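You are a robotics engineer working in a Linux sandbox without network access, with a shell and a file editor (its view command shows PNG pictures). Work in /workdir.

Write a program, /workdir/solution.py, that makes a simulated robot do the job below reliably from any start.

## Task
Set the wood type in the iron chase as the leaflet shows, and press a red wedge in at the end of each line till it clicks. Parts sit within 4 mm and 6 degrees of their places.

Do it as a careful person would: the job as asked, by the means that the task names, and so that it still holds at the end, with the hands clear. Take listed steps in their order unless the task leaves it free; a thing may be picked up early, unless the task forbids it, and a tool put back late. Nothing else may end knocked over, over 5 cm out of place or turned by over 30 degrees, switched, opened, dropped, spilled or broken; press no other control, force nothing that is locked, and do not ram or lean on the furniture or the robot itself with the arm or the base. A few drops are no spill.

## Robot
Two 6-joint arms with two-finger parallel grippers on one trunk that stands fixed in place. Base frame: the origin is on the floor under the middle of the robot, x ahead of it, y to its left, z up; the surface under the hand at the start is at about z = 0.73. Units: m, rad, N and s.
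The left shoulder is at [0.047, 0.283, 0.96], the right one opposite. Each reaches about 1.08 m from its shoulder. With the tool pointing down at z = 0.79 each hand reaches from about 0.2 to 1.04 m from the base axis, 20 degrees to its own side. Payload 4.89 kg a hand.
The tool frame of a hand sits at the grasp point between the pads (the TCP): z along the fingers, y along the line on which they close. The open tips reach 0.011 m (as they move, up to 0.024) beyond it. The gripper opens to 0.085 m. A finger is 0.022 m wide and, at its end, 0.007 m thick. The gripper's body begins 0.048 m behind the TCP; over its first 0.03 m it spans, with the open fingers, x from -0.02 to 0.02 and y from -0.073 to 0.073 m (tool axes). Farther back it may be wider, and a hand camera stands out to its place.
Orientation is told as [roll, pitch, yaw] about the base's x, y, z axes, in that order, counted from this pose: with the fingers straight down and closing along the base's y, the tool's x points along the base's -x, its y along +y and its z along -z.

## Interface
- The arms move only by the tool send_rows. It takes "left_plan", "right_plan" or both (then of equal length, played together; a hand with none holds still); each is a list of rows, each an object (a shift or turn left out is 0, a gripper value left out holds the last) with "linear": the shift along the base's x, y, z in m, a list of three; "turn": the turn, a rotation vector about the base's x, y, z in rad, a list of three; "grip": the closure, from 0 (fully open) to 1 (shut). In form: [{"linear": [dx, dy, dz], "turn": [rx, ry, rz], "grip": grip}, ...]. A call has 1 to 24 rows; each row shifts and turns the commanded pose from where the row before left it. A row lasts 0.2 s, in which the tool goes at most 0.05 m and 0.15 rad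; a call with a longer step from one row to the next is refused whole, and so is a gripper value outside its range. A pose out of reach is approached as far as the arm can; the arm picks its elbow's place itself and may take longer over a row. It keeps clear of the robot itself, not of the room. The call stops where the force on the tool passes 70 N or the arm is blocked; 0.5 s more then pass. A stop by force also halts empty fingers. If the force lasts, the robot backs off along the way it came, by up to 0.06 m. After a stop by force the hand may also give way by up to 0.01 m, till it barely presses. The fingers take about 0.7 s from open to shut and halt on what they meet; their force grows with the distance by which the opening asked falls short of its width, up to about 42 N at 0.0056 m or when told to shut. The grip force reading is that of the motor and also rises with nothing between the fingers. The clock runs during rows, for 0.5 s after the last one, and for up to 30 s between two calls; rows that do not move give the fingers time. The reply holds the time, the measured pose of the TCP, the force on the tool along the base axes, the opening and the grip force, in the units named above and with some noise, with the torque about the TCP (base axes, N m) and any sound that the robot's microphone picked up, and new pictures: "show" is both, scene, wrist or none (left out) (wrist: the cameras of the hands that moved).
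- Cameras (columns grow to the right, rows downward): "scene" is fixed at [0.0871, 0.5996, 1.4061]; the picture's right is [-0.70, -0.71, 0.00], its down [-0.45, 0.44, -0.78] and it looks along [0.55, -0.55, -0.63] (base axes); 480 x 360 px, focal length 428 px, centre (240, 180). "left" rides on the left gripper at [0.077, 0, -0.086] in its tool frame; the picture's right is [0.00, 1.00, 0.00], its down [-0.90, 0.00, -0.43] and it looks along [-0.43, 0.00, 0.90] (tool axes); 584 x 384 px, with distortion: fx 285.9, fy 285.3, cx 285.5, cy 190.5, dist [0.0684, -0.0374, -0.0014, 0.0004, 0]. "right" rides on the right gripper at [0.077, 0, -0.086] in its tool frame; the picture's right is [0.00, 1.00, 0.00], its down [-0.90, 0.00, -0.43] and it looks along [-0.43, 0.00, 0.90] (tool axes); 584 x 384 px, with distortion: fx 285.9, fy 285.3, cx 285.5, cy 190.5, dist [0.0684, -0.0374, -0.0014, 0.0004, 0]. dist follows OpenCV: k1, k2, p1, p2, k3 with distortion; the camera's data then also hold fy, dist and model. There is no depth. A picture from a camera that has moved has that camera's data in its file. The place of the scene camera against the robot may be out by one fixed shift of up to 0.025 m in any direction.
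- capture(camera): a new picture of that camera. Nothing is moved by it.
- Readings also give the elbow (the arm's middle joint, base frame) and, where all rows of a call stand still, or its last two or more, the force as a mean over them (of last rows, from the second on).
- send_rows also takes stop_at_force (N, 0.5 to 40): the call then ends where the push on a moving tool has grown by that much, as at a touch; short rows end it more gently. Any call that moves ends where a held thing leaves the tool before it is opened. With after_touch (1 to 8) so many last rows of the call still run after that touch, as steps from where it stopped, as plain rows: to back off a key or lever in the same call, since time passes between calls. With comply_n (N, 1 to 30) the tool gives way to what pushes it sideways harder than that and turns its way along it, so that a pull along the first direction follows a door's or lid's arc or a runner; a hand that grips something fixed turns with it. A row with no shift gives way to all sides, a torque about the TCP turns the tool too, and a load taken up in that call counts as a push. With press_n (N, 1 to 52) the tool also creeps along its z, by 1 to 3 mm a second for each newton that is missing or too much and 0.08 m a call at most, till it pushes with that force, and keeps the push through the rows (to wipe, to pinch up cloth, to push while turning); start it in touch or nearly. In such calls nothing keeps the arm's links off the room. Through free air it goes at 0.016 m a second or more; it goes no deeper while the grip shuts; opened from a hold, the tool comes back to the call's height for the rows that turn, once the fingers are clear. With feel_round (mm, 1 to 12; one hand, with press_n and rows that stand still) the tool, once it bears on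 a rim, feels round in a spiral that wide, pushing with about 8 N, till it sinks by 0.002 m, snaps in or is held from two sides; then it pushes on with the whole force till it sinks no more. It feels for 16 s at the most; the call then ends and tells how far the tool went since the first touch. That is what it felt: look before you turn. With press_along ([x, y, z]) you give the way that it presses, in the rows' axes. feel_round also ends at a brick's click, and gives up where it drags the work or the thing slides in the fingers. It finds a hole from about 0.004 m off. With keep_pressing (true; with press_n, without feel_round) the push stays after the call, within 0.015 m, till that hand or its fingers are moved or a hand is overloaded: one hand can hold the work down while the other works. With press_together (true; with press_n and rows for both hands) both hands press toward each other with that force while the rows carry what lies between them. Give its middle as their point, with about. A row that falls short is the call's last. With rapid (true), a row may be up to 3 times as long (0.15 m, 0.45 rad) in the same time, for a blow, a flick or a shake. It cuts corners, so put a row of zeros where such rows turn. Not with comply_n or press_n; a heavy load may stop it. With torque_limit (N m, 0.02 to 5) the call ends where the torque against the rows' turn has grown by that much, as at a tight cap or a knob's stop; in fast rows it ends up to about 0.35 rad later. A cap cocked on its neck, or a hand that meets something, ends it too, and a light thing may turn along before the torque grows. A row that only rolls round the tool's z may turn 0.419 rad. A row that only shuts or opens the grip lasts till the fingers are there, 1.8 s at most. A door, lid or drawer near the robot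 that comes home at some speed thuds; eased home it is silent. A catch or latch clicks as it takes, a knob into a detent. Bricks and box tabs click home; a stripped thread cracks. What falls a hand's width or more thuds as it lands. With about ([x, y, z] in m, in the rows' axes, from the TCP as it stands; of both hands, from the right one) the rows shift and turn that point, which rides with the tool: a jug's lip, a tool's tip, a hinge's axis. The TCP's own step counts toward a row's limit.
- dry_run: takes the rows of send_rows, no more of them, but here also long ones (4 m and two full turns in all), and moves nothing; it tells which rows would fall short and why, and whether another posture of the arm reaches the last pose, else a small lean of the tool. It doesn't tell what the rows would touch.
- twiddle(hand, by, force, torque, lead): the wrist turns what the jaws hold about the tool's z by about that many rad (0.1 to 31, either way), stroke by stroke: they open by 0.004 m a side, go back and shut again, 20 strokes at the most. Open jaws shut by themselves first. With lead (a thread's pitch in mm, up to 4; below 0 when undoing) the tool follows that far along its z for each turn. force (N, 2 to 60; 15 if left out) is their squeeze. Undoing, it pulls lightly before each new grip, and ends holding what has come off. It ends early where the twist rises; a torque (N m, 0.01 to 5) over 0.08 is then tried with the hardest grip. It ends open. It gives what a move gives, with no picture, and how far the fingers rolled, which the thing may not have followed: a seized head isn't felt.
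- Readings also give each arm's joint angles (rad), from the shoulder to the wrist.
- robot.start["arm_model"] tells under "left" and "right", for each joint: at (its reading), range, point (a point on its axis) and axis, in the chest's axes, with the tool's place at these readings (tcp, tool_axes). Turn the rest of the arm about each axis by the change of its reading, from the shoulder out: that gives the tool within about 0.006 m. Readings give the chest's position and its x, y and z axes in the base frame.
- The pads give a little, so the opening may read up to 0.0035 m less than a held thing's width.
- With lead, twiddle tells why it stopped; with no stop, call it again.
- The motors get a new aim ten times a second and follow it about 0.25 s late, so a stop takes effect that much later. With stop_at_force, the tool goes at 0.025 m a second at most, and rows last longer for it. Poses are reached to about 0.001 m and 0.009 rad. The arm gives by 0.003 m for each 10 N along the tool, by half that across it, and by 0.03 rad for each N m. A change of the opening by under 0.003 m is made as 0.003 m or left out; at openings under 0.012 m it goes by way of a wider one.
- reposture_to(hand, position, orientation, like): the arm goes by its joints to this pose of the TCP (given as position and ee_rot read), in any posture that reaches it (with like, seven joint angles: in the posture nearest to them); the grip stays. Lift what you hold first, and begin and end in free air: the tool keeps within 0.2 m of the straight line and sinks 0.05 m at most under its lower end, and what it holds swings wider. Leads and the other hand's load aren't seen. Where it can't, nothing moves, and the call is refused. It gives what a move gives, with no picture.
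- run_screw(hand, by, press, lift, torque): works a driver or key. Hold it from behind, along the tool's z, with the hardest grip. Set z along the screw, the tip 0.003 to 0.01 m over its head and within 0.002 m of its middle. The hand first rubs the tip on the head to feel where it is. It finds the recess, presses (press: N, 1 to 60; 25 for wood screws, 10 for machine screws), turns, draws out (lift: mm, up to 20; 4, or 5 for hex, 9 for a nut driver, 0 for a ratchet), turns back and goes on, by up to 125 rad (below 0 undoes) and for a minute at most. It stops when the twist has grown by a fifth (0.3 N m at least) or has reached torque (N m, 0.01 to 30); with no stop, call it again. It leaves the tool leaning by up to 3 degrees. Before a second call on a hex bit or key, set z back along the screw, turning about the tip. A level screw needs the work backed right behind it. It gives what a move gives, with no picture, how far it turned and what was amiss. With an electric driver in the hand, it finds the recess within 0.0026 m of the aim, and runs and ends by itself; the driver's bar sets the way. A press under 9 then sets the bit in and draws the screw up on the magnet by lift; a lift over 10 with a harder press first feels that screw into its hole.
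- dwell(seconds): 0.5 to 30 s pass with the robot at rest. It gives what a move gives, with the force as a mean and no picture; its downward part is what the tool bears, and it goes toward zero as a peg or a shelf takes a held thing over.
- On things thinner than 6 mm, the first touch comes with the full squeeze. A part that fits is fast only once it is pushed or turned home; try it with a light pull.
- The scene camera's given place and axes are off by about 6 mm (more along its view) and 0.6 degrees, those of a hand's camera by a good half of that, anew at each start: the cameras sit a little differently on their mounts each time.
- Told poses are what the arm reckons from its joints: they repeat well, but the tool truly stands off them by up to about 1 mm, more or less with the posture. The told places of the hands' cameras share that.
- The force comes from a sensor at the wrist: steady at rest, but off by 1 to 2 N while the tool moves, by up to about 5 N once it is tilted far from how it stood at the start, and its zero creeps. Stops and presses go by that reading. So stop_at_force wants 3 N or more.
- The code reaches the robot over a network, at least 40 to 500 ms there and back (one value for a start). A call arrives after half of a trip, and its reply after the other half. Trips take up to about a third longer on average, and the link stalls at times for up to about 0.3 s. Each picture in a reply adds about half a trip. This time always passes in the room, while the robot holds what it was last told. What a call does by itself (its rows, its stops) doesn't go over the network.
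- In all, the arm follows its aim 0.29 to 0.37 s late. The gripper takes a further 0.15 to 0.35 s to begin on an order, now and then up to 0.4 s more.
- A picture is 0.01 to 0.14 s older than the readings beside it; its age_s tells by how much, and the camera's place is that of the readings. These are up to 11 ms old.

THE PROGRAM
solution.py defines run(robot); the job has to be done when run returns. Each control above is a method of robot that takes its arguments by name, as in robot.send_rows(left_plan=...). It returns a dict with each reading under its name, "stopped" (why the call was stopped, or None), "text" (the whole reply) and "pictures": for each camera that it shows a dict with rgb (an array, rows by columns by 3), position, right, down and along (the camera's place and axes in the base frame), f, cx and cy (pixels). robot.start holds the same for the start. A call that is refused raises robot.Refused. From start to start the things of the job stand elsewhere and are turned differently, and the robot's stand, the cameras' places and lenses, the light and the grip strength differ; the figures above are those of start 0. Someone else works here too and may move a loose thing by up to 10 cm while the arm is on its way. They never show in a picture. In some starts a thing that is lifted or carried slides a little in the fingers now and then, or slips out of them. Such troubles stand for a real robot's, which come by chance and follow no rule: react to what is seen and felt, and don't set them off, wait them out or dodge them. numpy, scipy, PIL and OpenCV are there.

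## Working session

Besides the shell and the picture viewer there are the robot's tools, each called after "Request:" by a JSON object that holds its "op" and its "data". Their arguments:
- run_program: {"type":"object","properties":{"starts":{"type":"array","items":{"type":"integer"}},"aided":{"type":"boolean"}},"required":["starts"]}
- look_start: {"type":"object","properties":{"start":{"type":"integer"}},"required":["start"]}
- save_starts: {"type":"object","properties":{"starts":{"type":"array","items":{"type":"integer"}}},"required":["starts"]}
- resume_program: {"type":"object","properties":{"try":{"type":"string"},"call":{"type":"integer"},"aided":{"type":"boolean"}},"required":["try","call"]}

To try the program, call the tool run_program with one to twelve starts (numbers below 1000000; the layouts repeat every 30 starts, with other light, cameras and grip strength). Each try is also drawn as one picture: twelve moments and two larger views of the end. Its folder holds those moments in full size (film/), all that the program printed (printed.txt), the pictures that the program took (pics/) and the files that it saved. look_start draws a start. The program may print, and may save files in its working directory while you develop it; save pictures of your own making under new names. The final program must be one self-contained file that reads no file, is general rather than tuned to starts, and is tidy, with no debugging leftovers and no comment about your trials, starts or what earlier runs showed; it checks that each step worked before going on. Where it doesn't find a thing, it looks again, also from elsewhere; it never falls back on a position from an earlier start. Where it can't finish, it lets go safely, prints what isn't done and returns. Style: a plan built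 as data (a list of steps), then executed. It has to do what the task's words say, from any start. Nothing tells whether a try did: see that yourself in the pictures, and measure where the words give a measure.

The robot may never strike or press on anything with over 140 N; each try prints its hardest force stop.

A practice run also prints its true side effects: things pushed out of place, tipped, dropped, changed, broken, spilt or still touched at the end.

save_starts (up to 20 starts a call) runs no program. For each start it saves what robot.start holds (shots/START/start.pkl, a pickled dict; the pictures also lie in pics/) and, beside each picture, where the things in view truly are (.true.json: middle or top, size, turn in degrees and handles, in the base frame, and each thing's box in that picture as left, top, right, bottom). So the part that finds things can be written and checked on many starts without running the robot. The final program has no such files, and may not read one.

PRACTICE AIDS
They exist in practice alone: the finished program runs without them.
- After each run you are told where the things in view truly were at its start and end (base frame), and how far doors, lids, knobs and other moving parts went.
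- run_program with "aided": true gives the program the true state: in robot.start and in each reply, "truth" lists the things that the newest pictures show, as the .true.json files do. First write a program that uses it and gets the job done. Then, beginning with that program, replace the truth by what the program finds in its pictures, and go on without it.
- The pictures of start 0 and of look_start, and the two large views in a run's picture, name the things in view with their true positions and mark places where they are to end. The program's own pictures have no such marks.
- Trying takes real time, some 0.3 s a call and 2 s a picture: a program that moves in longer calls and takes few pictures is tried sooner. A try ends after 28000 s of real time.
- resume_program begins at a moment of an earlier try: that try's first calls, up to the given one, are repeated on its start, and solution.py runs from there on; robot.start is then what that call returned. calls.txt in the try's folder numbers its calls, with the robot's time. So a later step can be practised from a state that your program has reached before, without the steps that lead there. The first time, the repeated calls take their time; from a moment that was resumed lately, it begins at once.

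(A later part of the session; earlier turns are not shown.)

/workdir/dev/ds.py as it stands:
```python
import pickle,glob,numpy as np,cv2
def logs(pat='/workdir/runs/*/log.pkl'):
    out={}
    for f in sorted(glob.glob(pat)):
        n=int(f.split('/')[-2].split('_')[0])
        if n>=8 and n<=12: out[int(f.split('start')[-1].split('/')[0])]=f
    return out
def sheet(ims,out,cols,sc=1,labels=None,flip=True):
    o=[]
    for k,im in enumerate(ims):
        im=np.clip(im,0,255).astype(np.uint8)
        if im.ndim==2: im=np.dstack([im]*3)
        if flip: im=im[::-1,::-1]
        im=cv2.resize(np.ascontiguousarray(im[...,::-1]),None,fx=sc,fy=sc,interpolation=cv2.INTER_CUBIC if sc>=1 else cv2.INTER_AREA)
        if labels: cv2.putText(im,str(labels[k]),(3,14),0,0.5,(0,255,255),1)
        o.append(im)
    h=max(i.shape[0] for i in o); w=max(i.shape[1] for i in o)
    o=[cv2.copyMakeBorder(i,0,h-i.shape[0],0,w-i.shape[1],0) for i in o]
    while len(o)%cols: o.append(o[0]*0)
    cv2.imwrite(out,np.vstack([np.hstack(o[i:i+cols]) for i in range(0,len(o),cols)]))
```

```bash
cd /workdir/dev; cat p/g_job.py; cat x_dev.py
```

```text
# ---------------------------------------------------------------------------------------------------- the job

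# Points that the left arm looks at, in the board's frame, and its heading; the right arm's are their mirror images.
SURVEYS = [[(-0.09, 0.35, 0), (0.09, 0.35, 0), (0.11, 0.28, 1.5), (0.09, 0.17, 0), (-0.09, 0.17, 0), (-0.02, 0.02, 0),
            (0.11, 0.04, -1.5)],
           [(-0.16, 0.4, 0.8), (0, 0.42, 1.5), (0.1, 0.3, -1.5), (0.02, 0.25, 0), (-0.16, 0.22, -0.8), (0, 0.1, -1.5),
            (0.12, 0.02, 0), (-0.16, 0.03, 0)]]
ENTRY_GAP, RELEASE_PLAY = 3 * MM, 5 * MM


class Job:
    """The robot at work. A step either returns with its work checked or raises a Mishap."""

    def __init__(self, robot):
        self.arms = [Arm(robot, side) for side in ("left", "right")]
        self.bench, self.arm, self.held = Bench(), self.arms[0], None
        self.planner, self.surveys, self.locked = Planner(self.bench, self.arms), itertools.cycle(SURVEYS), set()
        self.trusted = None

    # ---- moving

    def use(self, arm):
        """Makes this the working arm, with the other one out of the way."""
        for other in self.arms:
            if other is not arm and norm(other.tool.p - other.rest.p) > 0.02:
                self.arm = other
                self.travel(other.rest)
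        self.arm = arm

    def travel(self, goal, **options):
        """Takes the tool to a pose, over everything on the bench but no higher than that needs."""
        arm, body = self.arm, hand_boxes(0, max(self.arm.gap, options.get("gap", 0)))
        if self.held:
            load = Part(self.held.part.shape, self.held.grasp.hold.inverse())
            body = np.concatenate([body, np.array([[load.pose.p], [np.abs(load.pose.R) @ load.half]])], 1)
        obstacles = self.bench.boxes() if self.bench.chase else []
        for rise in (0, 0.01, 0.02, 0.04, 0.07, 0.12):
            ends = arm.raised(arm.tool, rise), arm.raised(goal, rise)
            way = way_between(*ends, 15 * MM)
            if clearances(obstacles, way, [body] * len(way)).min() > 6 * MM:
                break
        if not arm.move(*ends, goal, step=0.03 if self.held else 0.045, **options):
            raise Mishap(f"the {arm.side} arm was stopped on its way: {arm.reply['stopped']}", arm.tool.p)
        if norm(arm.tool.p - goal.p) > 8 * MM or np.sum(arm.tool.R * goal.R) < 2.99:
            raise Mishap(f"the {arm.side} arm did not get where it was sent")

    def creep(self, goal, step, force):
        """Goes straight and slowly to a pose unless it touches something; tells whether it got there."""
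        arrived = self.arm.move(goal, step=step, stop_at_force=force)
        self.check_grip()
        return arrived

    def check_grip(self):
        if self.held and not -4.5 * MM < self.arm.gap - self.held.grasp.width < 2 * MM:
            raise Mishap(f"the {self.held.part.name} is not between the fingers as it should be", self.arm.tool.p)

    def withdraw(self, distance, **options):
        if not self.arm.move(self.arm.tool.moved(-distance * self.arm.tool.R[:, 2]), step=0.02, **options):
            raise Mishap("the hand was stopped as it drew back", self.arm.tool.p)

    # ---- looking

    def viewpoint(self, arm, point, distance, yaw):
        """A pose with room round it from which the arm sees the point, as upright as its reach allows, or None."""
        body, obstacles = hand_boxes(0, FULL_GAP), self.bench.boxes() if self.bench.chase else []
        for lean, farther in itertools.product(np.arange(0, 0.85, 0.08), (0, 0.04)):
            pose = arm.viewpoint(point, distance + farther, yaw, lean)
            if arm.reaches(pose) and pose.p[2] > BOARD_TOP + 0.055 and clearances(obstacles, [pose], [body])[0] > 8 * MM:
                return pose
        return None

    def look(self, poses):
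        views = []
        for pose in filter(None, poses):
            self.travel(pose, gap=FULL_GAP, look=True)
            views.append(self.arm.view())
        return views

    def look_round(self, point):
        """Close pictures of a point from three sides."""
        self.use(min(self.arms, key=lambda arm: norm(point - arm.base) - 0.06 * (arm is self.arm)))
        point = np.r_[point[:2], self.bench.board.p[2]]
        sides = [(self.viewpoint(self.arm, point - 0.035 * turn(yaw * Z) @ X, 0.185, yaw) for yaw in yaws)
                 for yaws in ((-2.1, -1.7, -1.3), (0, 0.4, -0.4), (2.1, 1.7, 1.3))]
        return self.look([next(filter(None, side), None) for side in sides])

    def find_board(self):
        """Looks over the bench from above till the mat is found."""
        views = []
        for x, y in ((0.74, 0.22), (0.55, 0.4), (0.9, 0.45), (0.9, 0.05)):
            for arm in self.arms:
                self.use(arm)
                views += self.look([self.viewpoint(arm, np.array([x, y * arm.sign, BOARD_TOP]), 0.45, 0)])
                calibrate_on_pads(arm.camera, [view for view in views if view.camera is arm.camera])
            if self.bench.find_board(views, level_pose(0.7, 0, BOARD_TOP, 0), 0.5, 0.6, 5 * MM):
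                return self.bench.find_chase(views)
        raise Mishap("the board is not to be seen")

    def survey(self):
        """Pictures the whole board with both hands, calibrates on them and takes stock."""
        views, points = [], next(self.surveys)
        for arm in sorted(self.arms, key=lambda arm: arm is not self.arm):
            self.use(arm)
            own = self.look([self.viewpoint(arm, self.bench.board((x, y * arm.sign, 0)), 0.245, yaw * arm.sign)
                             for x, y, yaw in points])
            if not self.bench.parts:
                calibrate_on_pads(arm.camera, own)
            views += own
        if not self.bench.find_board(views, self.bench.board, 0.12, 0.15, 2 * MM):
            raise Mishap("the board is not where it was")
        self.bench.find_chase(views)
        if not self.bench.calibrate(views):
            raise Mishap("the pictures of the board and the chase do not agree")
        self.bench.strays = []
        self.review(views)

    def review(self, views, close_to=None):
        """Takes stock from the pictures, then looks closely at all that is not plainly an upright letter."""
        def close_views(point):
            return views if close_to is not None and norm((point - close_to)[:2]) < 0.03 else self.look_round(point)

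        bench, known = self.bench, len(self.bench.strays)
        bench.take_stock(views)
        cases = [(part, part.pose.p) for part in bench.doubtful()]
        cases += [(None, point) for point in bench.strays[known:]
                  if bench.missing() and all(part.distance(point) > 8 * MM for part in bench.parts)]
        bench.inspect([(part, point, close_views(point)) for part, point in cases])

    def search(self, point):
        """Looks again round a point, and over the whole board if that loses a part."""
        missing = self.bench.missing().total() - (self.held is not None)
        self.held = None
        self.review(self.look_round(point), point)
        if self.bench.missing().total() > missing:
            self.survey()

    # ---- handling

    def confirm(self, move):
        """Checks in the picture from over a part that it and what is round it are as believed, and corrects its pose."""
        bench, view, part = self.bench, self.arm.view(), move.part
        patches = bench.patches([view], part.pose.p, part)
        if abs(part.pose.R[2] @ part.up) > 0.9999:
            seen = fit_part(Part(part.shape, move.pose), patches, ON_THE_LEVEL, (3, 2, 1))
        else:
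            seen = fit_part(Part(part.shape, move.pose), patches, np.array([5, 5, 0, 0, 0, 20]) * MM, (3, 2, 1), view.eye.R)
        if seen.misfit > FAIR_FIT or norm(seen.pose.p - part.pose.p) > 6 * MM:
            raise Mishap(f"the {part.name} is not where it was", part.pose.p)
        if part.upright and part.name != WEDGE:
            best = max((rate(Part(SHAPES[name], pose), patches, 1) for name in LETTERS
                        for pose in (seen.pose, seen.pose @ HALF_TURN)), key=lambda other: other.gain)
            if best.gain > seen.gain + 0.02 * seen.area:
                bench.replace(part, best)
                raise Mishap(f"what was taken for the {part.name} reads otherwise from close by", part.pose.p)
        part.pose = move.pose = seen.pose
        if bench.traces([view], part.pose.p, 55 * MM).strongest() is not None:
            raise Mishap(f"something new lies near the {part.name}", part.pose.p)

    def pick(self, move):
        arm, part, grasp = move.arm, move.part, move.grasp
        self.use(arm)
        tool = move.pose @ grasp.hold
        self.travel(tool.moved(-APPROACH * tool.R[:, 2]), gap=grasp.opening, look=True)
        try:
            self.confirm(move)
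        except Mishap:
            doubted, self.trusted = self.trusted, part.pose.p
            if doubted is None or norm(doubted - part.pose.p) > 3 * MM or part not in self.bench.loose:
                raise
        tool, self.trusted = move.pose @ grasp.hold, None
        self.planner.failed.append((arm, tool))
        if not (self.creep(tool.moved(-12 * MM * tool.R[:, 2]), 5 * MM, 8) and self.creep(tool, 2.5 * MM, 8)):
            raise Mishap(f"the fingers met something on their way to the {part.name}", part.pose.p)
        arm.set_gap(0)
        self.held = move
        self.bench.replace(part, None)
        self.check_grip()
        arm.move(arm.tool.moved(LIFT * Z), step=0.012)
        self.check_grip()
        self.planner.failed.pop()

    def carry(self, pose):
        """Brings the held part to a pose and sees how it now sits in the fingers; gives the picture."""
        arm, move = self.arm, self.held
        self.travel(pose @ move.grasp.hold, look=True)
        self.check_grip()
        view, part = arm.view(), Part(move.part.shape, arm.tool @ move.grasp.hold.inverse())
        seen = fit_part(part, self.bench.patches([view], part.pose.p, part), np.array([0.6, 0.3, 0.6, 0, 20, 0]) * MM,
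                        (3, 2, 1), arm.tool.R)
        hold = seen.pose.inverse() @ arm.tool
        if seen.misfit < FAIR_FIT:
            turned = np.sum(hold.R * move.grasp.hold.R) < 2.99
            hold = hold if turned else Pose(seen.pose.p, part.pose.R).inverse() @ arm.tool
            move.grasp = Grasp(hold, move.grasp.width, move.grasp.opening, 0)
        return view, seen

    def let_go(self, play):
        self.arm.set_gap(self.held.grasp.width + play)
        self.held = None

    def stand(self, stop):
        """Stands the held part on a free spot."""
        bench, move = self.bench, self.held
        view, seen = self.carry(stop.moved(LIFT * Z))
        traces = bench.traces([view], stop.p, 40 * MM)
        traces.explain(seen)
        if seen.misfit < FAIR_FIT and traces.strongest() is not None:
            bench.strays.append(traces.strongest())
            raise Mishap("something lies on the spot that was free", stop.p)
        tool = stop @ move.grasp.hold
        if self.creep(tool.moved(8 * MM * Z), 5 * MM, 6):
            self.creep(tool.moved(0.3 * MM * Z), 1.5 * MM, 4)
        if self.arm.tool.p[2] > tool.p[2] + 8 * MM:
            raise Mishap(f"the {move.part.name} met something over the free spot", stop.p)
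        self.let_go(move.grasp.opening - move.grasp.width)
        self.withdraw(APPROACH)
        if move.part.upright and abs(stop.R[2, 2] - 1) < 1e-6:
            move.part.pose = stop
            bench.replace(None, move.part)
        else:
            self.review(self.look_round(stop.p), stop.p)

    def insert(self, place):
        """Lowers the held part into its pocket beside the one before it, and pushes a letter up to that."""
        bench, arm = self.bench, self.arm
        before = bench.seated.get(Place(place.line, place.index - 1))
        slack = 0 if before is None else bench.chase.local(before.pose.p)[1] - bench.chase.local(
            Place(place.line, place.index - 1).pose(bench.chase).p)[1]
        entry = 0 if place.name == WEDGE else ENTRY_GAP + max(slack, 0)
        view, seen = self.carry(place.pose(bench.chase).moved(entry * bench.chase.R[:, 1] + (TYPE_HEIGHT + 9 * MM) * Z))
        if seen.misfit > FAIR_FIT or seen.tilt > 0.2:
            raise Mishap(f"the {place.name} sits askew in the fingers")
        bench.loose.append(seen)
        tracked = bench.track_chase(view)
        bench.replace(seen, None)
        if not tracked:
            raise Mishap("the chase is not where it was", bench.chase.p)
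        home = place.pose(bench.chase) @ self.held.grasp.hold
        floor = 1.5 * MM if place.name == WEDGE else 0.4 * MM
        for x, y in ((0, 0), (1.3, 0), (-1.3, 0), (0, 2), (0, -2), (2.6, 1), (-2.6, 1)):
            tool = home.moved(bench.chase.R @ (x * MM, entry + y * MM, 0))
            if self.creep(tool.moved((POCKET_DEPTH + 2.5 * MM) * Z), 5 * MM, 6):
                for force in (5, 4):
                    if self.creep(tool.moved(floor * Z), 1.5 * MM, force) or arm.tool.p[2] < home.p[2] + 4 * MM:
                        break
            if arm.tool.p[2] < home.p[2] + 5 * MM:
                break
            arm.move(arm.tool.moved(8 * MM * Z), step=5 * MM)
        else:
            raise Mishap(f"the {place.name} does not go into the chase", bench.chase.p)
        if place.name != WEDGE:
            along = bench.chase.R[:, 1]
            self.creep(arm.tool.moved(((home.p - arm.tool.p) @ along - 0.3 * MM) * along), 0.6 * MM, 4)
        self.let_go(RELEASE_PLAY)
        self.withdraw(APPROACH, look=True)
        seen = self.seen_at(place, [arm.view()])
        if seen is None:
            raise Mishap(f"the {place.name} does not sit in its place", home.p)
        bench.seated[place] = seen

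    def seen_at(self, place, views):
        """The part that stands in this place in the pictures, or None."""
        part = self.bench.seated.get(place) or Part(SHAPES[place.name], place.pose(self.bench.chase))
        seen = fit_part(part, self.bench.patches(views, part.pose.p, part), ON_THE_LEVEL, (3, 2, 1))
        return seen if seen.misfit < FAIR_FIT and place.holds(seen, self.bench.chase) else None

    def recover(self, mishap):
        """Frees the hand, putting down what it still holds, and looks at where things went wrong."""
        arm, move = self.arm, self.held
        if move and arm.gap > 10 * MM and arm.tool.p[2] > self.bench.board.p[2] + 45 * MM or move and abs(
                arm.gap - move.grasp.width) < 4.5 * MM:
            arm.move(arm.tool.moved(LIFT * Z), step=0.012)
            move.grasp = Grasp(move.grasp.hold, arm.gap, arm.gap + 8 * MM, 0)
            move.part.pose = arm.tool @ move.grasp.hold.inverse()
            spots = [spot for spot in self.planner.free_spots(move.part, [arm])
                     if all(norm(spot[0] - point) > 45 * MM for point in self.bench.strays)]
            stops = self.planner.stops(move.part, [(move.grasp, 0)], move.part.up[None], spots, -5 * MM)
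            stop = next((stop for stop, _, _ in stops if self.planner.can_work(arm, stop @ move.grasp.hold)), None)
            if stop is not None:
                self.stand(stop)
        elif move:
            arm.set_gap(move.grasp.opening)
        if arm.tool.p[2] < BOARD_TOP + 0.06:
            self.withdraw(APPROACH)
        if mishap.point is not None and self.bench.chase:
            self.search(mishap.point)
        self.held = None

    # ---- steps

    def take_stock(self):
        self.find_board()
        self.survey()
        if self.bench.missing():
            self.survey()

    def set_part(self, place):
        """Brings a part of the right kind to its place, by as many stops as it needs."""
        for _ in range(5):
            parts = [part for part in self.bench.loose if part.name == place.name]
            for part in parts:
                if place.holds(part, self.bench.chase):
                    self.bench.replace(part, None)
                    self.bench.seated[place] = part
                    return None
            on_chase = [part for part in parts if np.all(np.abs(self.bench.chase.local(part.pose.p))[:2] < CHASE[:2] / 2)]
            move = self.planner.best(on_chase or parts, place)
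            if move is None:
                self.planner.failed.clear()
                for part in self.bench.loose:
                    part.inspected = False
                self.survey()
                raise Mishap(f"there is no {place.name} that a hand can take")
            self.pick(move)
            if move.stop is None:
                return self.insert(place)
            self.stand(move.stop)
        raise Mishap(f"the {place.name} does not come to stand upright within reach")

    def press_wedge(self, place):
        """Presses a wedge down with the shut fingers, harder and harder, till it clicks."""
        arm, wedge = self.arm, self.bench.seated[place]
        if not self.clicked():
            top = wedge.pose.at_height(wedge.top + tip_length(0)).moved(3.5 * MM * self.bench.chase.R[:, 1])
            tool = Pose(top.p, hand_turn(np.pi / 2 * np.sign(yaw_and_lean(arm.tool.R)[0]) + self.bench.chase.yaw))
            self.travel(tool.moved(20 * MM * Z), gap=0)
            self.creep(tool, 2 * MM, 5)
            for force in (20, 35, 50):
                if not self.clicked():
                    arm.send([{"linear": [0, 0, 0]}] * 4, press_n=force)
            self.withdraw(APPROACH)
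        if not self.clicked():
            raise Mishap(f"{place} did not click")
        self.locked.add(place)

    def clicked(self):
        return any(sound in self.arm.heard for sound in ("snap", "click"))

    def lock_line(self, place):
        if place not in self.bench.seated:
            for arm in self.arms:
                arm.heard = ""
            self.set_part(place)
        self.press_wedge(place)

    def check_forme(self):
        """Looks at the finished chase from two sides and names what does not stand in its place."""
        self.use(min(self.arms, key=lambda arm: norm(self.bench.chase.p - arm.base)))
        views = self.look([self.viewpoint(self.arm, self.bench.chase((x, 0, 0.02)), 0.2, 0) for x in (-0.04, 0.04)])
        wrong = [str(place) for place in self.bench.seated if self.seen_at(place, views) is None]
        if wrong:
            raise Mishap("out of place in the chase: " + ", ".join(wrong))

    def clear_hands(self):
        for self.arm in sorted(self.arms, key=lambda arm: arm is not self.arm):
            self.travel(self.arm.home, gap=FULL_GAP)


@dataclass(frozen=True)
class Step:
    text: str
    action: object
    args: tuple = ()
    tries: int = 3


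LETTER_PLACES = [Place(line, index) for line, word in enumerate(WORDS) for index in range(len(word))]
WEDGE_PLACES = [Place(line, len(word)) for line, word in enumerate(WORDS)]
PLAN = [Step("find the board, the chase and the parts", Job.take_stock),
        *[Step(f"set {place}", Job.set_part, (place,), tries=10) for place in LETTER_PLACES],
        *[Step(f"press in {place}", Job.lock_line, (place,), tries=10) for place in WEDGE_PLACES],
        Step("check the finished forme", Job.check_forme, tries=1)]


def attempt(robot, job, action, *args):
    """Does an action; gives None, or the Mishap that ended it."""
    try:
        action(job, *args)
    except Mishap as mishap:
        return mishap
    except robot.Refused as refusal:
        return Mishap(f"the robot refused a move: {refusal}")
    return None


def carry_out(robot, job, step):
    """Tries a step till it works, recovering from each mishap; tells whether it did."""
    for _ in range(step.tries):
        mishap = attempt(robot, job, step.action, *step.args)
        if mishap is None:
            return True
        for _ in range(3):
            if mishap:
                print(f"{step.text}: {mishap}")
                mishap = attempt(robot, job, Job.recover, mishap)
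    return False


def run(robot):
    job = Job(robot)
    for number, step in enumerate(PLAN):
        if not carry_out(robot, job, step):
            print("Not done:", "; ".join(step.text for step in PLAN[number:]))
            break
    else:
        print("The three lines are set and their wedges have clicked.")
    attempt(robot, job, Job.clear_hands)


# ======== development instrumentation (never part of the final program)
import pickle as _pk, time as _tm, functools as _ft, traceback as _tb
_LOG=open('dev.txt','w',buffering=1); _VIEWS=[]; _NOW=[0.0,0]
np.set_printoptions(precision=1,suppress=True,linewidth=200)
def _say(*a): print('%6.1f #%d'%tuple(_NOW),*a,file=_LOG)
def _d(p): return p and f"{p.name[:1]}{np.degrees(p.tilt):.0f}:{p.misfit:.2f}@{np.round(p.pose.p*1000).astype(int).tolist()}y{np.degrees(p.pose.yaw):.0f}"
def _wrap(cls,name):
    def deco(f):
        old=getattr(cls,name)
        setattr(cls,name,_ft.wraps(old)(lambda *a,**k:f(old,*a,**k)))
    return deco
@_wrap(Arm,'send')
def _(old,self,rows,look=False,**o):
    p0=self.tool.p; ok=old(self,rows,look,**o); _NOW[0]=self.reply['time_s']; _NOW[1]+=(len(rows)+23)//24
    want=np.sum([r.get('linear',[0,0,0]) for r in rows],0)
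    if o or not ok or self.reply.get('heard') or len(rows)==1:
        _say('    .',self.side[0],o,'want',want*1000,'miss',(self.tool.p-p0-want)*1000,'z%.1f'%(self.tool.p[2]*1000),'F',self.force,'gap%.1f'%(self.gap*1000),str(self.reply['stopped'] or '')[:70],self.reply.get('heard') or '')
    return ok
@_wrap(Arm,'view')
def _(old,self):
    v=old(self); pic=self.reply['pictures'][self.side]
    if not _VIEWS or _VIEWS[-1]['t']!=self.reply['time_s'] or _VIEWS[-1]['side']!=self.side:
        import inspect; job=_JOB[0] if _JOB else None; b=job and job.bench
        _VIEWS.append(dict(t=self.reply['time_s'],side=self.side,tag='/'.join(f.function for f in inspect.stack()[2:8] if f.function not in('_','<lambda>')),pic={**pic,'rgb':cv2.imencode('.png',pic['rgb'])[1]},p=self.tool.p,R=self.tool.R,gap=self.gap,truth=self.reply.get('truth'),
            mount=self.camera.mount.copy(),white=self.camera.white.copy(),
            bench=b and b.chase and dict(board=(b.board.p,b.board.R),chase=(b.chase.p,b.chase.R),loose=[(p.name,p.pose.p,p.pose.R) for p in b.loose],seated=[((k.line,k.index),p.pose.p,p.pose.R) for k,p in b.seated.items()]),
            held=job and job.held and (job.held.part.name,job.held.grasp.hold.p,job.held.grasp.hold.R)))
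    return v
_JOB=[]
@_wrap(Job,'__init__')
def _(old,self,robot): old(self,robot); _JOB.append(self)
@_wrap(Bench,'take_stock')
def _(old,self,views):
    k=list(self.loose); old(self,views); _say('stock v%d'%(len(_VIEWS)-1),len(self.parts),'-',[_d(p) for p in k if p not in self.loose],'+',[_d(p) for p in self.loose if p not in k],'strays',[np.round(p*1000) for p in self.strays])
@_wrap(Bench,'identify')
def _(old,self,views,point,turns,shapes):
    r=old(self,views,point,turns,shapes)
    if turns is ANY_WAY: _say('  inspect v%d'%(len(_VIEWS)-1),np.round(point*1000),''.join(s.name[0] for s in shapes),_d(r))
    return r
_fe=fit_edges
def fit_edges(model,start,spread,reaches):
    x,s=_fe(model,start,spread,reaches); _say('  edges share %.2f'%s,'moved',(x-start)[:7]*1000); return x,s
@_wrap(Planner,'best')
def _(old,self,parts,place):
    t=_tm.process_time(); m=old(self,parts,place)
    if m:
        T=m.pose@m.grasp.hold; y,l=yaw_and_lean(T.R); s=f"{m.arm.side} {_d(m.part)} w{m.grasp.width*1000:.0f}/{m.grasp.opening*1000:.0f} yaw{np.degrees(y):.0f} lean{np.degrees(norm(l)):.0f} clear{1000*clearances(self.bench.boxes(but=m.part),[T],[m.grasp.boxes])[0]:.1f}"
        if m.stop: y,l=yaw_and_lean((m.stop@m.grasp.hold).R); s+=f" -> {np.round(m.stop.p*1000)} yaw{np.degrees(y):.0f} lean{np.degrees(norm(l)):.0f} up{Part(m.part.shape,m.stop).up}"
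    _say('PLAN',place,m and s,'%.1fs'%(_tm.process_time()-t)); return m
_fp=fit_part
def fit_part(part,patches,spread,strides,axes=np.eye(3)):
    r=_fp(part,patches,spread,strides,axes); who=__import__('sys')._getframe(1).f_code.co_name
    if who in('confirm','carry','seen_at'): _say('  '+who,'v%d'%(len(_VIEWS)-1),r.name,'misfit %.2f area %.0f'%(r.misfit,r.area),'shift',(r.pose.p-part.pose.p)@axes*1000,'turn',np.degrees(turn_of(r.pose.R@part.pose.R.T)@axes))
    return r
_at=attempt
def attempt(robot,job,action,*args):
    m=_at(robot,job,action,*args)
    if m: _say('MISHAP',m)
    return m
_run=run
def run(robot):
    try: _run(robot)
    finally:
        _say('cpu %.0f'%_tm.process_time(),'views',len(_VIEWS)); _pk.dump(_VIEWS,open('views.pkl','wb'))
@_wrap(Job,'travel')
def _(old,self,goal,**o):
    a=self.arm; y0=yaw_and_lean(a.tool.R); p0=a.tool.p
    try: old(self,goal,**o)
    except Mishap:
        y,l=yaw_and_lean(goal.R); y1,l1=yaw_and_lean(a.tool.R)
        _say('TRAVEL',a.side,'from',p0*1000,np.degrees(y0[0]),np.degrees(y0[1]),'to',goal.p*1000,np.degrees(y),np.degrees(l),'got',a.tool.p*1000,np.degrees(y1),np.degrees(l1),'q',np.array(a.reply[a.side+'_joint angles'])*57.3,a.reply['text'][:400]); raise
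```

```bash
cd /workdir/dev; cat ed.py sum.py lib.py t_e.py mk_odd.py; ls; ls ../runs
```

```text
def sub(p,*pairs):
    p='/workdir/dev/p/'+p; s=open(p).read()
    for a,b in pairs:
        assert a in s,(p,a); s=s.replace(a,b)
    open(p,'w').write(s)
def between(p,a,b,new):
    p='/workdir/dev/p/'+p; s=open(p).read(); i=s.index(a); j=s.index(b,i); open(p,'w').write(s[:i]+new+s[j:])
import sys,re,glob
# anomalies of tries: sum.py 013
for d in sorted(sum([glob.glob(f'/workdir/runs/{a}*') for a in sys.argv[1:]],[])):
    print('=====',d.split('/')[-1])
    try: L=open(d+'/dev.txt').read().split('\n')
    except Exception as e: print(e); continue
    for l in L:
        s=re.sub(r'stopped in row.*','STOP',l).replace("{'stop_at_force': ",'s').replace('  ',' ')
        m=re.search(r'misfit ([\d.]+|inf)',l); show=False
        if 'MISHAP' in l or 'TRAVEL' in l or 'cpu' in l: show=True
        elif ' stock ' in l: s=re.sub(r"'\w0:0\.[01]\d@\[[^\]]*\]y-?\d+',? ?",'.',s); show=True
        elif 'inspect' in l: show=not re.search(r' \w0:0\.[01]',l)
        elif 'PLAN' in l: show='->' in l or 'lean0 ' not in l or re.search(r'clear(-|[012]\.)',l)
        elif 'edges' in l: show=float(re.search(r'share ([\d.]+)',l)[1])<0.6
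        elif m:
            v=[float(x) for x in re.findall(r'-?\d+\.\d*',l.split('shift')[1])]; show=float(m[1])>0.3 or max(map(abs,v[:3]))>2.2 or max(map(abs,v[3:]))>3.5
        elif 'STOP' in s: show=not re.search(r's4\} want \[ ?-?0\.\d? +-\d',s)
        elif 'press_n' in l: show='snap' not in l
        elif re.search(r'thud|crack|knock',l): show=True
        if show: print(s[:230])
import sys,pickle,time,glob,os
os.environ.setdefault('OMP_NUM_THREADS','1'); os.environ.setdefault('OPENBLAS_NUM_THREADS','1')
sys.path.insert(0,'/workdir/dev')
from ds import *
for f in sorted(glob.glob('/workdir/dev/p/*.py')): exec(compile(open(f).read(),f,'exec'))
np.set_printoptions(precision=2,suppress=True,linewidth=220)
cv2.setNumThreads(1)
def raw(st):
    D=pickle.load(open(logs()[st],'rb')); cams={'left':Camera(),'right':Camera()}; vs=[]
    for e in D['log']:
        v=View(e['pic'],cams[e['side']],Pose(e['p'],e['R']),e['gap']); v.side=e['side']; v.tag=e['tag']; v.truth=e['truth'] or []; vs.append(v)
    return vs,cams
def load(st):
    vs,cams=raw(st); x,w=pickle.load(open(f'/workdir/dev/cal/{st}.pkl','rb'))
    for s in cams: cams[s].mount,cams[s].white=w[s]
    for v in vs: v.develop()
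    b=Bench(); b.board,b.chase=level_pose(*x[0]),level_pose(*x[1])
    return vs,b
def nm(t): return WEDGE if 'wedge' in t['name'] else t['name'][7].upper()
def run_views(d):
    """views of a try, developed with the last calibration, and the raw records"""
    d=glob.glob(f'/workdir/runs/{d}*')[0]; E=pickle.load(open(d+'/views.pkl','rb')); cams={}
    for e in E: cams[e['side']]=Camera(e['mount'],e['white'])
    class L:
        def __getitem__(s,i):
            if isinstance(i,slice): return [s[k] for k in range(*i.indices(len(E)))]
            e=E[i]; return View({**e['pic'],'rgb':cv2.imdecode(e['pic']['rgb'],1)},cams[e['side']],Pose(e['p'],e['R']),e['gap'])
    return L(),E
def bench_of(e):
    s=e['bench']; b=Bench(); b.board,b.chase=Pose(*s['board']),Pose(*s['chase'])
    b.loose=[Part(SHAPES[n],Pose(p,R)) for n,p,R in s['loose']]
    b.seated={Place(*k):Part(SHAPES[Place(*k).name],Pose(p,R)) for k,p,R in s['seated']}
    return b
def crops(views,point,half=45,zoom=3):
    out=[]
    for v in views:
        u=v.project(np.array(point,float)); im=cv2.getRectSubPix(v.rgb.astype(np.uint8),(2*half,2*half),tuple(map(float,u)))
        out.append(cv2.resize(im,None,fx=zoom,fy=zoom,interpolation=cv2.INTER_CUBIC))
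    return np.hstack(out)[...,::-1]
def dd(p): return p and f"{p.name[:1]}{np.degrees(p.tilt):.0f} mis{p.misfit:.2f} gain{p.gain:.0f} area{p.area:.0f} @{np.round(p.pose.p*1000,1).tolist()} y{np.degrees(p.pose.yaw):.0f} up{np.round(p.pose.R[2],2)}"
from lib import *
C=pickle.load(open('odd.pkl','rb')); sel=sys.argv[1:]
def short(p,c): return f"{p.name}{np.degrees(p.tilt):3.0f} g{p.gain:5.0f} m{p.misfit:.2f} c{p.crisp:.2f} e{norm(p.pose.p-c)*1000:4.1f}"
for k,(run,name,c,tilt,idx) in enumerate(C):
    if sel and str(k) not in sel: continue
    V,E=run_views(run); b=bench_of(E[idx[0]]); b.loose=[p for p in b.loose if norm(p.pose.p-c)>0.015]; vs=[V[i] for i in idx]
    print(k,run,name,tilt)
    for n in dict.fromkeys(name+{'I':'CN','S':'I','C':'I','N':'C','A':'N'}[name]):
        P=b.patches(vs,c+(0.002,-0.002,0.004)); G=guesses([SHAPES[n]],ANY_WAY,P[:3],10)
        f=max((fit_part(g,P,FREELY,(3,)) for g in G[:2]),key=lambda p:p.gain); P=b.patches(vs,f.pose.p,f,5)
        F=sorted((fit_part(g,P,FREELY,(3,)) for g in G),key=lambda p:-p.gain)[:5]; out=[]
        t=time.time()
        for f in F:
            f=fit_part(f,P,FREELY,(3,2,2)); out.append(('free',f,fit_outline(f,P,FREELY,(4,3,2,2))))
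            spin=turn_between(f.pose.R@f.up,Z); fl=Part(f.shape,f.pose.moved(0,spin))
            over=[x.top for x in b.fixtures() if x.distance(fl.pose.at_height(x.top).p)<2*MM]; drop=min((t_-fl.foot for t_ in over),key=abs)
            fl=fit_part(Part(f.shape,fl.pose.moved(drop*Z)),P,ON_THE_LEVEL,(2,2)); out.append(('flat',fl,fit_outline(fl,P,ON_THE_LEVEL,(4,3,2,2))))
        for kind in ('free','flat'):
            o=max((o for o in out if o[0]==kind),key=lambda o:o[2].gain+3000*o[2].crisp); print('   ',kind,short(o[1],c),'|',short(o[2],c),end='')
        print()
from lib import *
import json
def truth(st):
    T={}
    for f in glob.glob(f'/workdir/shots/{st%30}/pics/*.true.json'):
        t=json.load(open(f)); t=next(v for v in t.values() if isinstance(v,list))
        for o in t:
            if o['name'].startswith('letter'): T[tuple(np.round(o['centre'],3))]=o
    return list(T.values())
def cases():
    """(label, name, centre, tilt, bench without the part, close views)"""
    for d in sorted(glob.glob('/workdir/runs/01[2-9]*')+glob.glob('/workdir/runs/0[2-9]*')):
        if not os.path.exists(d+'/views.pkl'): continue
        st=int(d.split('start')[1]); E=pickle.load(open(d+'/views.pkl','rb'))
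        first=min([i for i,e in enumerate(E) if e['tag'].startswith('confirm')]+[len(E)])
        for o in truth(st):
            c=np.array(o['centre'])
            if o.get('tilt',0)<5: continue
            def aim(e):
                p=e['pic']; a=np.array(p['along']); q=np.array(p['position']); return q+a*(0.742-q[2])/a[2]
            R=[i for i in range(first) if 'look_round' in E[i]['tag']]
            tri=[R[k:k+3] for k in range(0,len(R)-2) if R[k+2]==R[k]+2 and all(abs(norm((aim(E[i])-c)[:2])-0.035)<0.014 for i in R[k:k+3])]
            if tri: yield d.split('/')[-1],nm(o),c,o['tilt'],tri[0]
if __name__=='__main__':
    C=list(cases()); pickle.dump(C,open('odd.pkl','wb')); print(len(C),[(c[0][1:],c[1],round(c[3])) for c in C])
base0.py
base1.py
build.sh
cal
cal.pkl
cam0.py
chk1.py
chk2.py
chk3.py
chk4.py
chk5.py
col.pkl
ds.py
ed.py
lib.py
mk_odd.py
odd.pkl
old
p
show.py
sum.py
t_8.py
t_a.py
t_b.py
t_board.py
t_cal.py
t_cls.py
t_col.py
t_col2.py
t_d.py
t_e.py
t_fit.py
t_geo.py
t_gl.py
t_hand.py
t_ink.py
t_obs.py
t_odd.py
t_plan.py
t_stock.py
t_v.py
t_w.py
x_collect.py
x_dev.py
x_hand.py
003_start10
004_start0
005_start0
006_start0
007_start0
008_start0
008_start7
009_start1
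009_start10
009_start12
009_start13
009_start16
009_start17
009_start24
009_start28
009_start3
009_start5
009_start8
009_start9
010_start0
011_start0
012_start0
013_start10
013_start24
013_start3
013_start8
014_start1
014_start10
014_start13
014_start16
014_start24
014_start4
014_start7
014_start9
```

```bash
cd /workdir/dev; python3 mk_odd.py; (time python3 t_e.py 0 1 2 3 4 5 6 > /tmp/e1.txt) 2>&1 | grep real & python3 t_e.py 7 8 9 10 11 12 13 14 15 16 > /tmp/e2.txt; wait; cat /tmp/e1.txt /tmp/e2.txt
```

```text
18 [('12_start0', 'S', 29), ('12_start0', 'N', 23), ('13_start10', 'S', 90), ('13_start10', 'S', 44), ('13_start24', 'S', 54), ('13_start3', 'N', 35), ('14_start1', 'A', 20), ('14_start1', 'N', 31), ('14_start10', 'S', 90), ('14_start10', 'S', 44), ('14_start13', 'I', 90), ('14_start13', 'N', 90), ('14_start16', 'C', 90), ('14_start16', 'I', 90), ('14_start24', 'S', 54), ('14_start4', 'A', 90), ('14_start7', 'I', 90), ('14_start7', 'N', 24)]
real	0m24.773s
0 012_start0 S 29
    free S 32 g 1278 m0.06 c0.00 e 0.7 | S 30 g 1245 m0.07 c0.67 e 0.7    flat S  0 g -251 m0.53 c0.00 e 8.3 | S  0 g -264 m0.54 c0.21 e 8.4
    free I 33 g  481 m0.38 c0.00 e 3.6 | I 32 g  473 m0.39 c0.40 e 2.7    flat I  0 g  -79 m0.61 c0.00 e 8.5 | I  0 g  -69 m0.61 c0.25 e 8.6
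1 012_start0 N 23
    free N 26 g 2168 m0.08 c0.00 e 1.0 | N 25 g 2097 m0.10 c0.52 e 0.6    flat N  0 g   85 m0.56 c0.00 e 8.3 | N  0 g   94 m0.56 c0.27 e 8.3
    free C 29 g  650 m0.41 c0.00 e 6.6 | C 29 g  600 m0.40 c0.25 e 7.7    flat C  0 g  -49 m0.71 c0.00 e 9.5 | C  0 g  -67 m0.71 c0.25 e 9.9
2 013_start10 S 90
    free S 92 g 1312 m0.08 c0.00 e 1.0 | S 89 g 1308 m0.08 c0.69 e 1.1    flat S 90 g 1306 m0.08 c0.00 e 0.8 | S 90 g 1308 m0.08 c0.68 e 1.1
    free I 84 g 1341 m0.08 c0.00 e 3.1 | I 87 g 1332 m0.08 c0.63 e 3.9    flat I 90 g 1015 m0.26 c0.00 e 3.5 | I 90 g  998 m0.25 c0.35 e 3.7
3 013_start10 S 44
    free S 47 g 1238 m0.07 c0.00 e 0.9 | S 44 g 1250 m0.06 c0.67 e 1.0    flat S 90 g  132 m0.50 c0.00 e11.3 | S 90 g  136 m0.50 c0.22 e11.2
    free I 41 g  888 m0.18 c0.00 e 4.0 | I 41 g  872 m0.20 c0.59 e 3.0    flat I 90 g  -28 m0.60 c0.00 e15.0 | I 90 g  -22 m0.60 c0.26 e14.9
4 013_start24 S 54
    free S 62 g  644 m0.22 c0.00 e 2.6 | S 61 g  598 m0.25 c0.60 e 1.0    flat S 90 g  574 m0.30 c0.00 e 7.6 | S 90 g  541 m0.32 c0.38 e 6.9
    free I 50 g  706 m0.20 c0.00 e 5.6 | I 52 g  671 m0.22 c0.52 e 5.7    flat I180 g  553 m0.31 c0.00 e 6.3 | I180 g  546 m0.30 c0.27 e 6.8
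5 013_start3 N 35
    free N 37 g  683 m0.15 c0.00 e 2.2 | N 34 g  679 m0.15 c0.58 e 1.1    flat N 90 g   39 m0.49 c0.00 e 6.4 | N 90 g   50 m0.49 c0.22 e 6.5
    free C 33 g  378 m0.27 c0.00 e 9.8 | C 33 g  366 m0.29 c0.34 e 8.5    flat C 90 g -175 m0.53 c0.00 e11.0 | C 90 g -190 m0.54 c0.28 e11.0
6 014_start1 A 20
    free A 22 g 2242 m0.07 c0.00 e 0.7 | A 21 g 2235 m0.07 c0.73 e 1.0    flat A  0 g 1241 m0.35 c0.00 e 6.0 | A  0 g 1181 m0.36 c0.28 e 6.2
    free N 21 g 1225 m0.36 c0.00 e 3.0 | N 21 g 1153 m0.37 c0.32 e 3.6    flat N  0 g  790 m0.48 c0.00 e 7.5 | N  0 g  797 m0.47 c0.19 e 8.2
7 014_start1 N 31
    free N 32 g 1894 m0.05 c0.00 e 0.6 | N 31 g 1858 m0.06 c0.65 e 0.9    flat N  0 g   82 m0.51 c0.00 e10.1 | N  0 g   91 m0.51 c0.26 e10.1
    free C 38 g  530 m0.36 c0.00 e 7.6 | C 37 g  533 m0.36 c0.37 e 7.5    flat C 90 g  264 m0.55 c0.00 e10.5 | C 90 g  244 m0.56 c0.22 e10.6
8 014_start10 S 90
    free S 91 g 1297 m0.08 c0.00 e 2.1 | S 89 g 1289 m0.08 c0.68 e 1.5    flat S 90 g 1267 m0.09 c0.00 e 0.8 | S 90 g 1260 m0.09 c0.62 e 1.4
    free I 85 g 1339 m0.08 c0.00 e 4.1 | I 87 g 1333 m0.08 c0.65 e 4.7    flat I180 g 1086 m0.22 c0.00 e 1.7 | I180 g 1079 m0.23 c0.30 e 1.9
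9 014_start10 S 44
    free S 45 g 1287 m0.06 c0.00 e 1.0 | S 44 g 1284 m0.06 c0.69 e 0.9    flat S 90 g  114 m0.51 c0.00 e11.3 | S 90 g  132 m0.51 c0.21 e11.1
    free I 42 g  896 m0.19 c0.00 e 4.5 | I 42 g  879 m0.21 c0.58 e 3.2    flat I 90 g  -95 m0.58 c0.00 e14.9 | I 90 g  -77 m0.58 c0.27 e14.8
10 014_start13 I 90
    free I122 g 1274 m0.11 c0.00 e 6.2 | I122 g 1270 m0.11 c0.51 e 6.6    flat I 90 g 1239 m0.12 c0.00 e 0.4 | I 90 g 1233 m0.12 c0.53 e 0.5
    free C148 g 1123 m0.16 c0.00 e 7.2 | C148 g 1122 m0.16 c0.48 e 6.6    flat C 90 g  927 m0.24 c0.00 e 4.1 | C 90 g  936 m0.24 c0.40 e 3.8
    free N 92 g  952 m0.20 c0.00 e11.8 | N 93 g  937 m0.20 c0.22 e11.5    flat N 90 g  716 m0.26 c0.00 e11.5 | N 90 g  706 m0.26 c0.21 e12.1
11 014_start13 N 90
    free N 96 g 1481 m0.09 c0.00 e 1.9 | N 94 g 1520 m0.07 c0.61 e 1.2    flat N 90 g 1490 m0.08 c0.00 e 1.7 | N 90 g 1544 m0.06 c0.67 e 1.1
    free C172 g 1395 m0.12 c0.00 e 3.7 | C174 g 1341 m0.15 c0.64 e 4.3    flat C180 g 1257 m0.17 c0.00 e 6.0 | C180 g 1254 m0.18 c0.30 e 5.7
12 014_start16 C 90
    free C 90 g 1242 m0.11 c0.00 e 1.7 | C 90 g 1203 m0.13 c0.71 e 0.9    flat C 90 g 1222 m0.12 c0.00 e 1.2 | C 90 g 1201 m0.13 c0.72 e 0.6
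    free I 90 g 1159 m0.12 c0.00 e 6.2 | I 89 g 1134 m0.13 c0.59 e 4.6    flat I180 g  926 m0.26 c0.00 e 2.2 | I180 g  865 m0.26 c0.29 e 4.2
13 014_start16 I 90
    free I111 g 1267 m0.09 c0.00 e 3.4 | I112 g 1258 m0.10 c0.62 e 4.0    flat I 90 g 1193 m0.12 c0.00 e 0.9 | I 90 g 1206 m0.12 c0.54 e 0.5
    free C114 g 1214 m0.04 c0.00 e 3.7 | C115 g 1205 m0.04 c0.47 e 2.5    flat C 90 g  718 m0.28 c0.00 e 4.8 | C 90 g  648 m0.31 c0.19 e 4.8
    free N118 g 1273 m0.11 c0.00 e 9.5 | N116 g 1268 m0.11 c0.49 e 9.9    flat N 90 g  876 m0.28 c0.00 e11.1 | N 90 g  876 m0.28 c0.17 e11.0
14 014_start24 S 54
    free S 64 g  691 m0.21 c0.00 e 2.5 | S 63 g  648 m0.23 c0.59 e 1.0    flat S 90 g  613 m0.29 c0.00 e 7.5 | S 90 g  586 m0.31 c0.42 e 6.9
    free I 50 g  755 m0.18 c0.00 e 5.3 | I 52 g  690 m0.22 c0.53 e 4.7    flat I 90 g  433 m0.37 c0.00 e 9.8 | I 90 g  434 m0.36 c0.36 e10.1
15 014_start4 A 90
    free A 87 g  969 m0.15 c0.00 e 0.4 | A 90 g  955 m0.16 c0.81 e 0.2    flat A 90 g  958 m0.16 c0.00 e 0.3 | A 90 g  954 m0.16 c0.81 e 0.4
    free N 96 g  735 m0.23 c0.00 e 0.3 | N 91 g  670 m0.26 c0.78 e 0.3    flat N 90 g  634 m0.27 c0.00 e 0.2 | N 90 g  665 m0.26 c0.76 e 0.3
16 014_start7 I 90
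    free I 91 g  862 m0.17 c0.00 e 6.2 | I 91 g  832 m0.18 c0.49 e 5.7    flat I 90 g  750 m0.24 c0.00 e 3.5 | I 90 g  758 m0.23 c0.58 e 2.9
    free C115 g  794 m0.22 c0.00 e 3.1 | C117 g  789 m0.22 c0.44 e 2.8    flat C 90 g  609 m0.28 c0.00 e 6.1 | C 90 g  610 m0.28 c0.26 e 6.0
    free N116 g  752 m0.23 c0.00 e10.7 | N116 g  759 m0.22 c0.35 e10.4    flat N 90 g  185 m0.36 c0.00 e14.0 | N 90 g  235 m0.34 c0.14 e13.3
```

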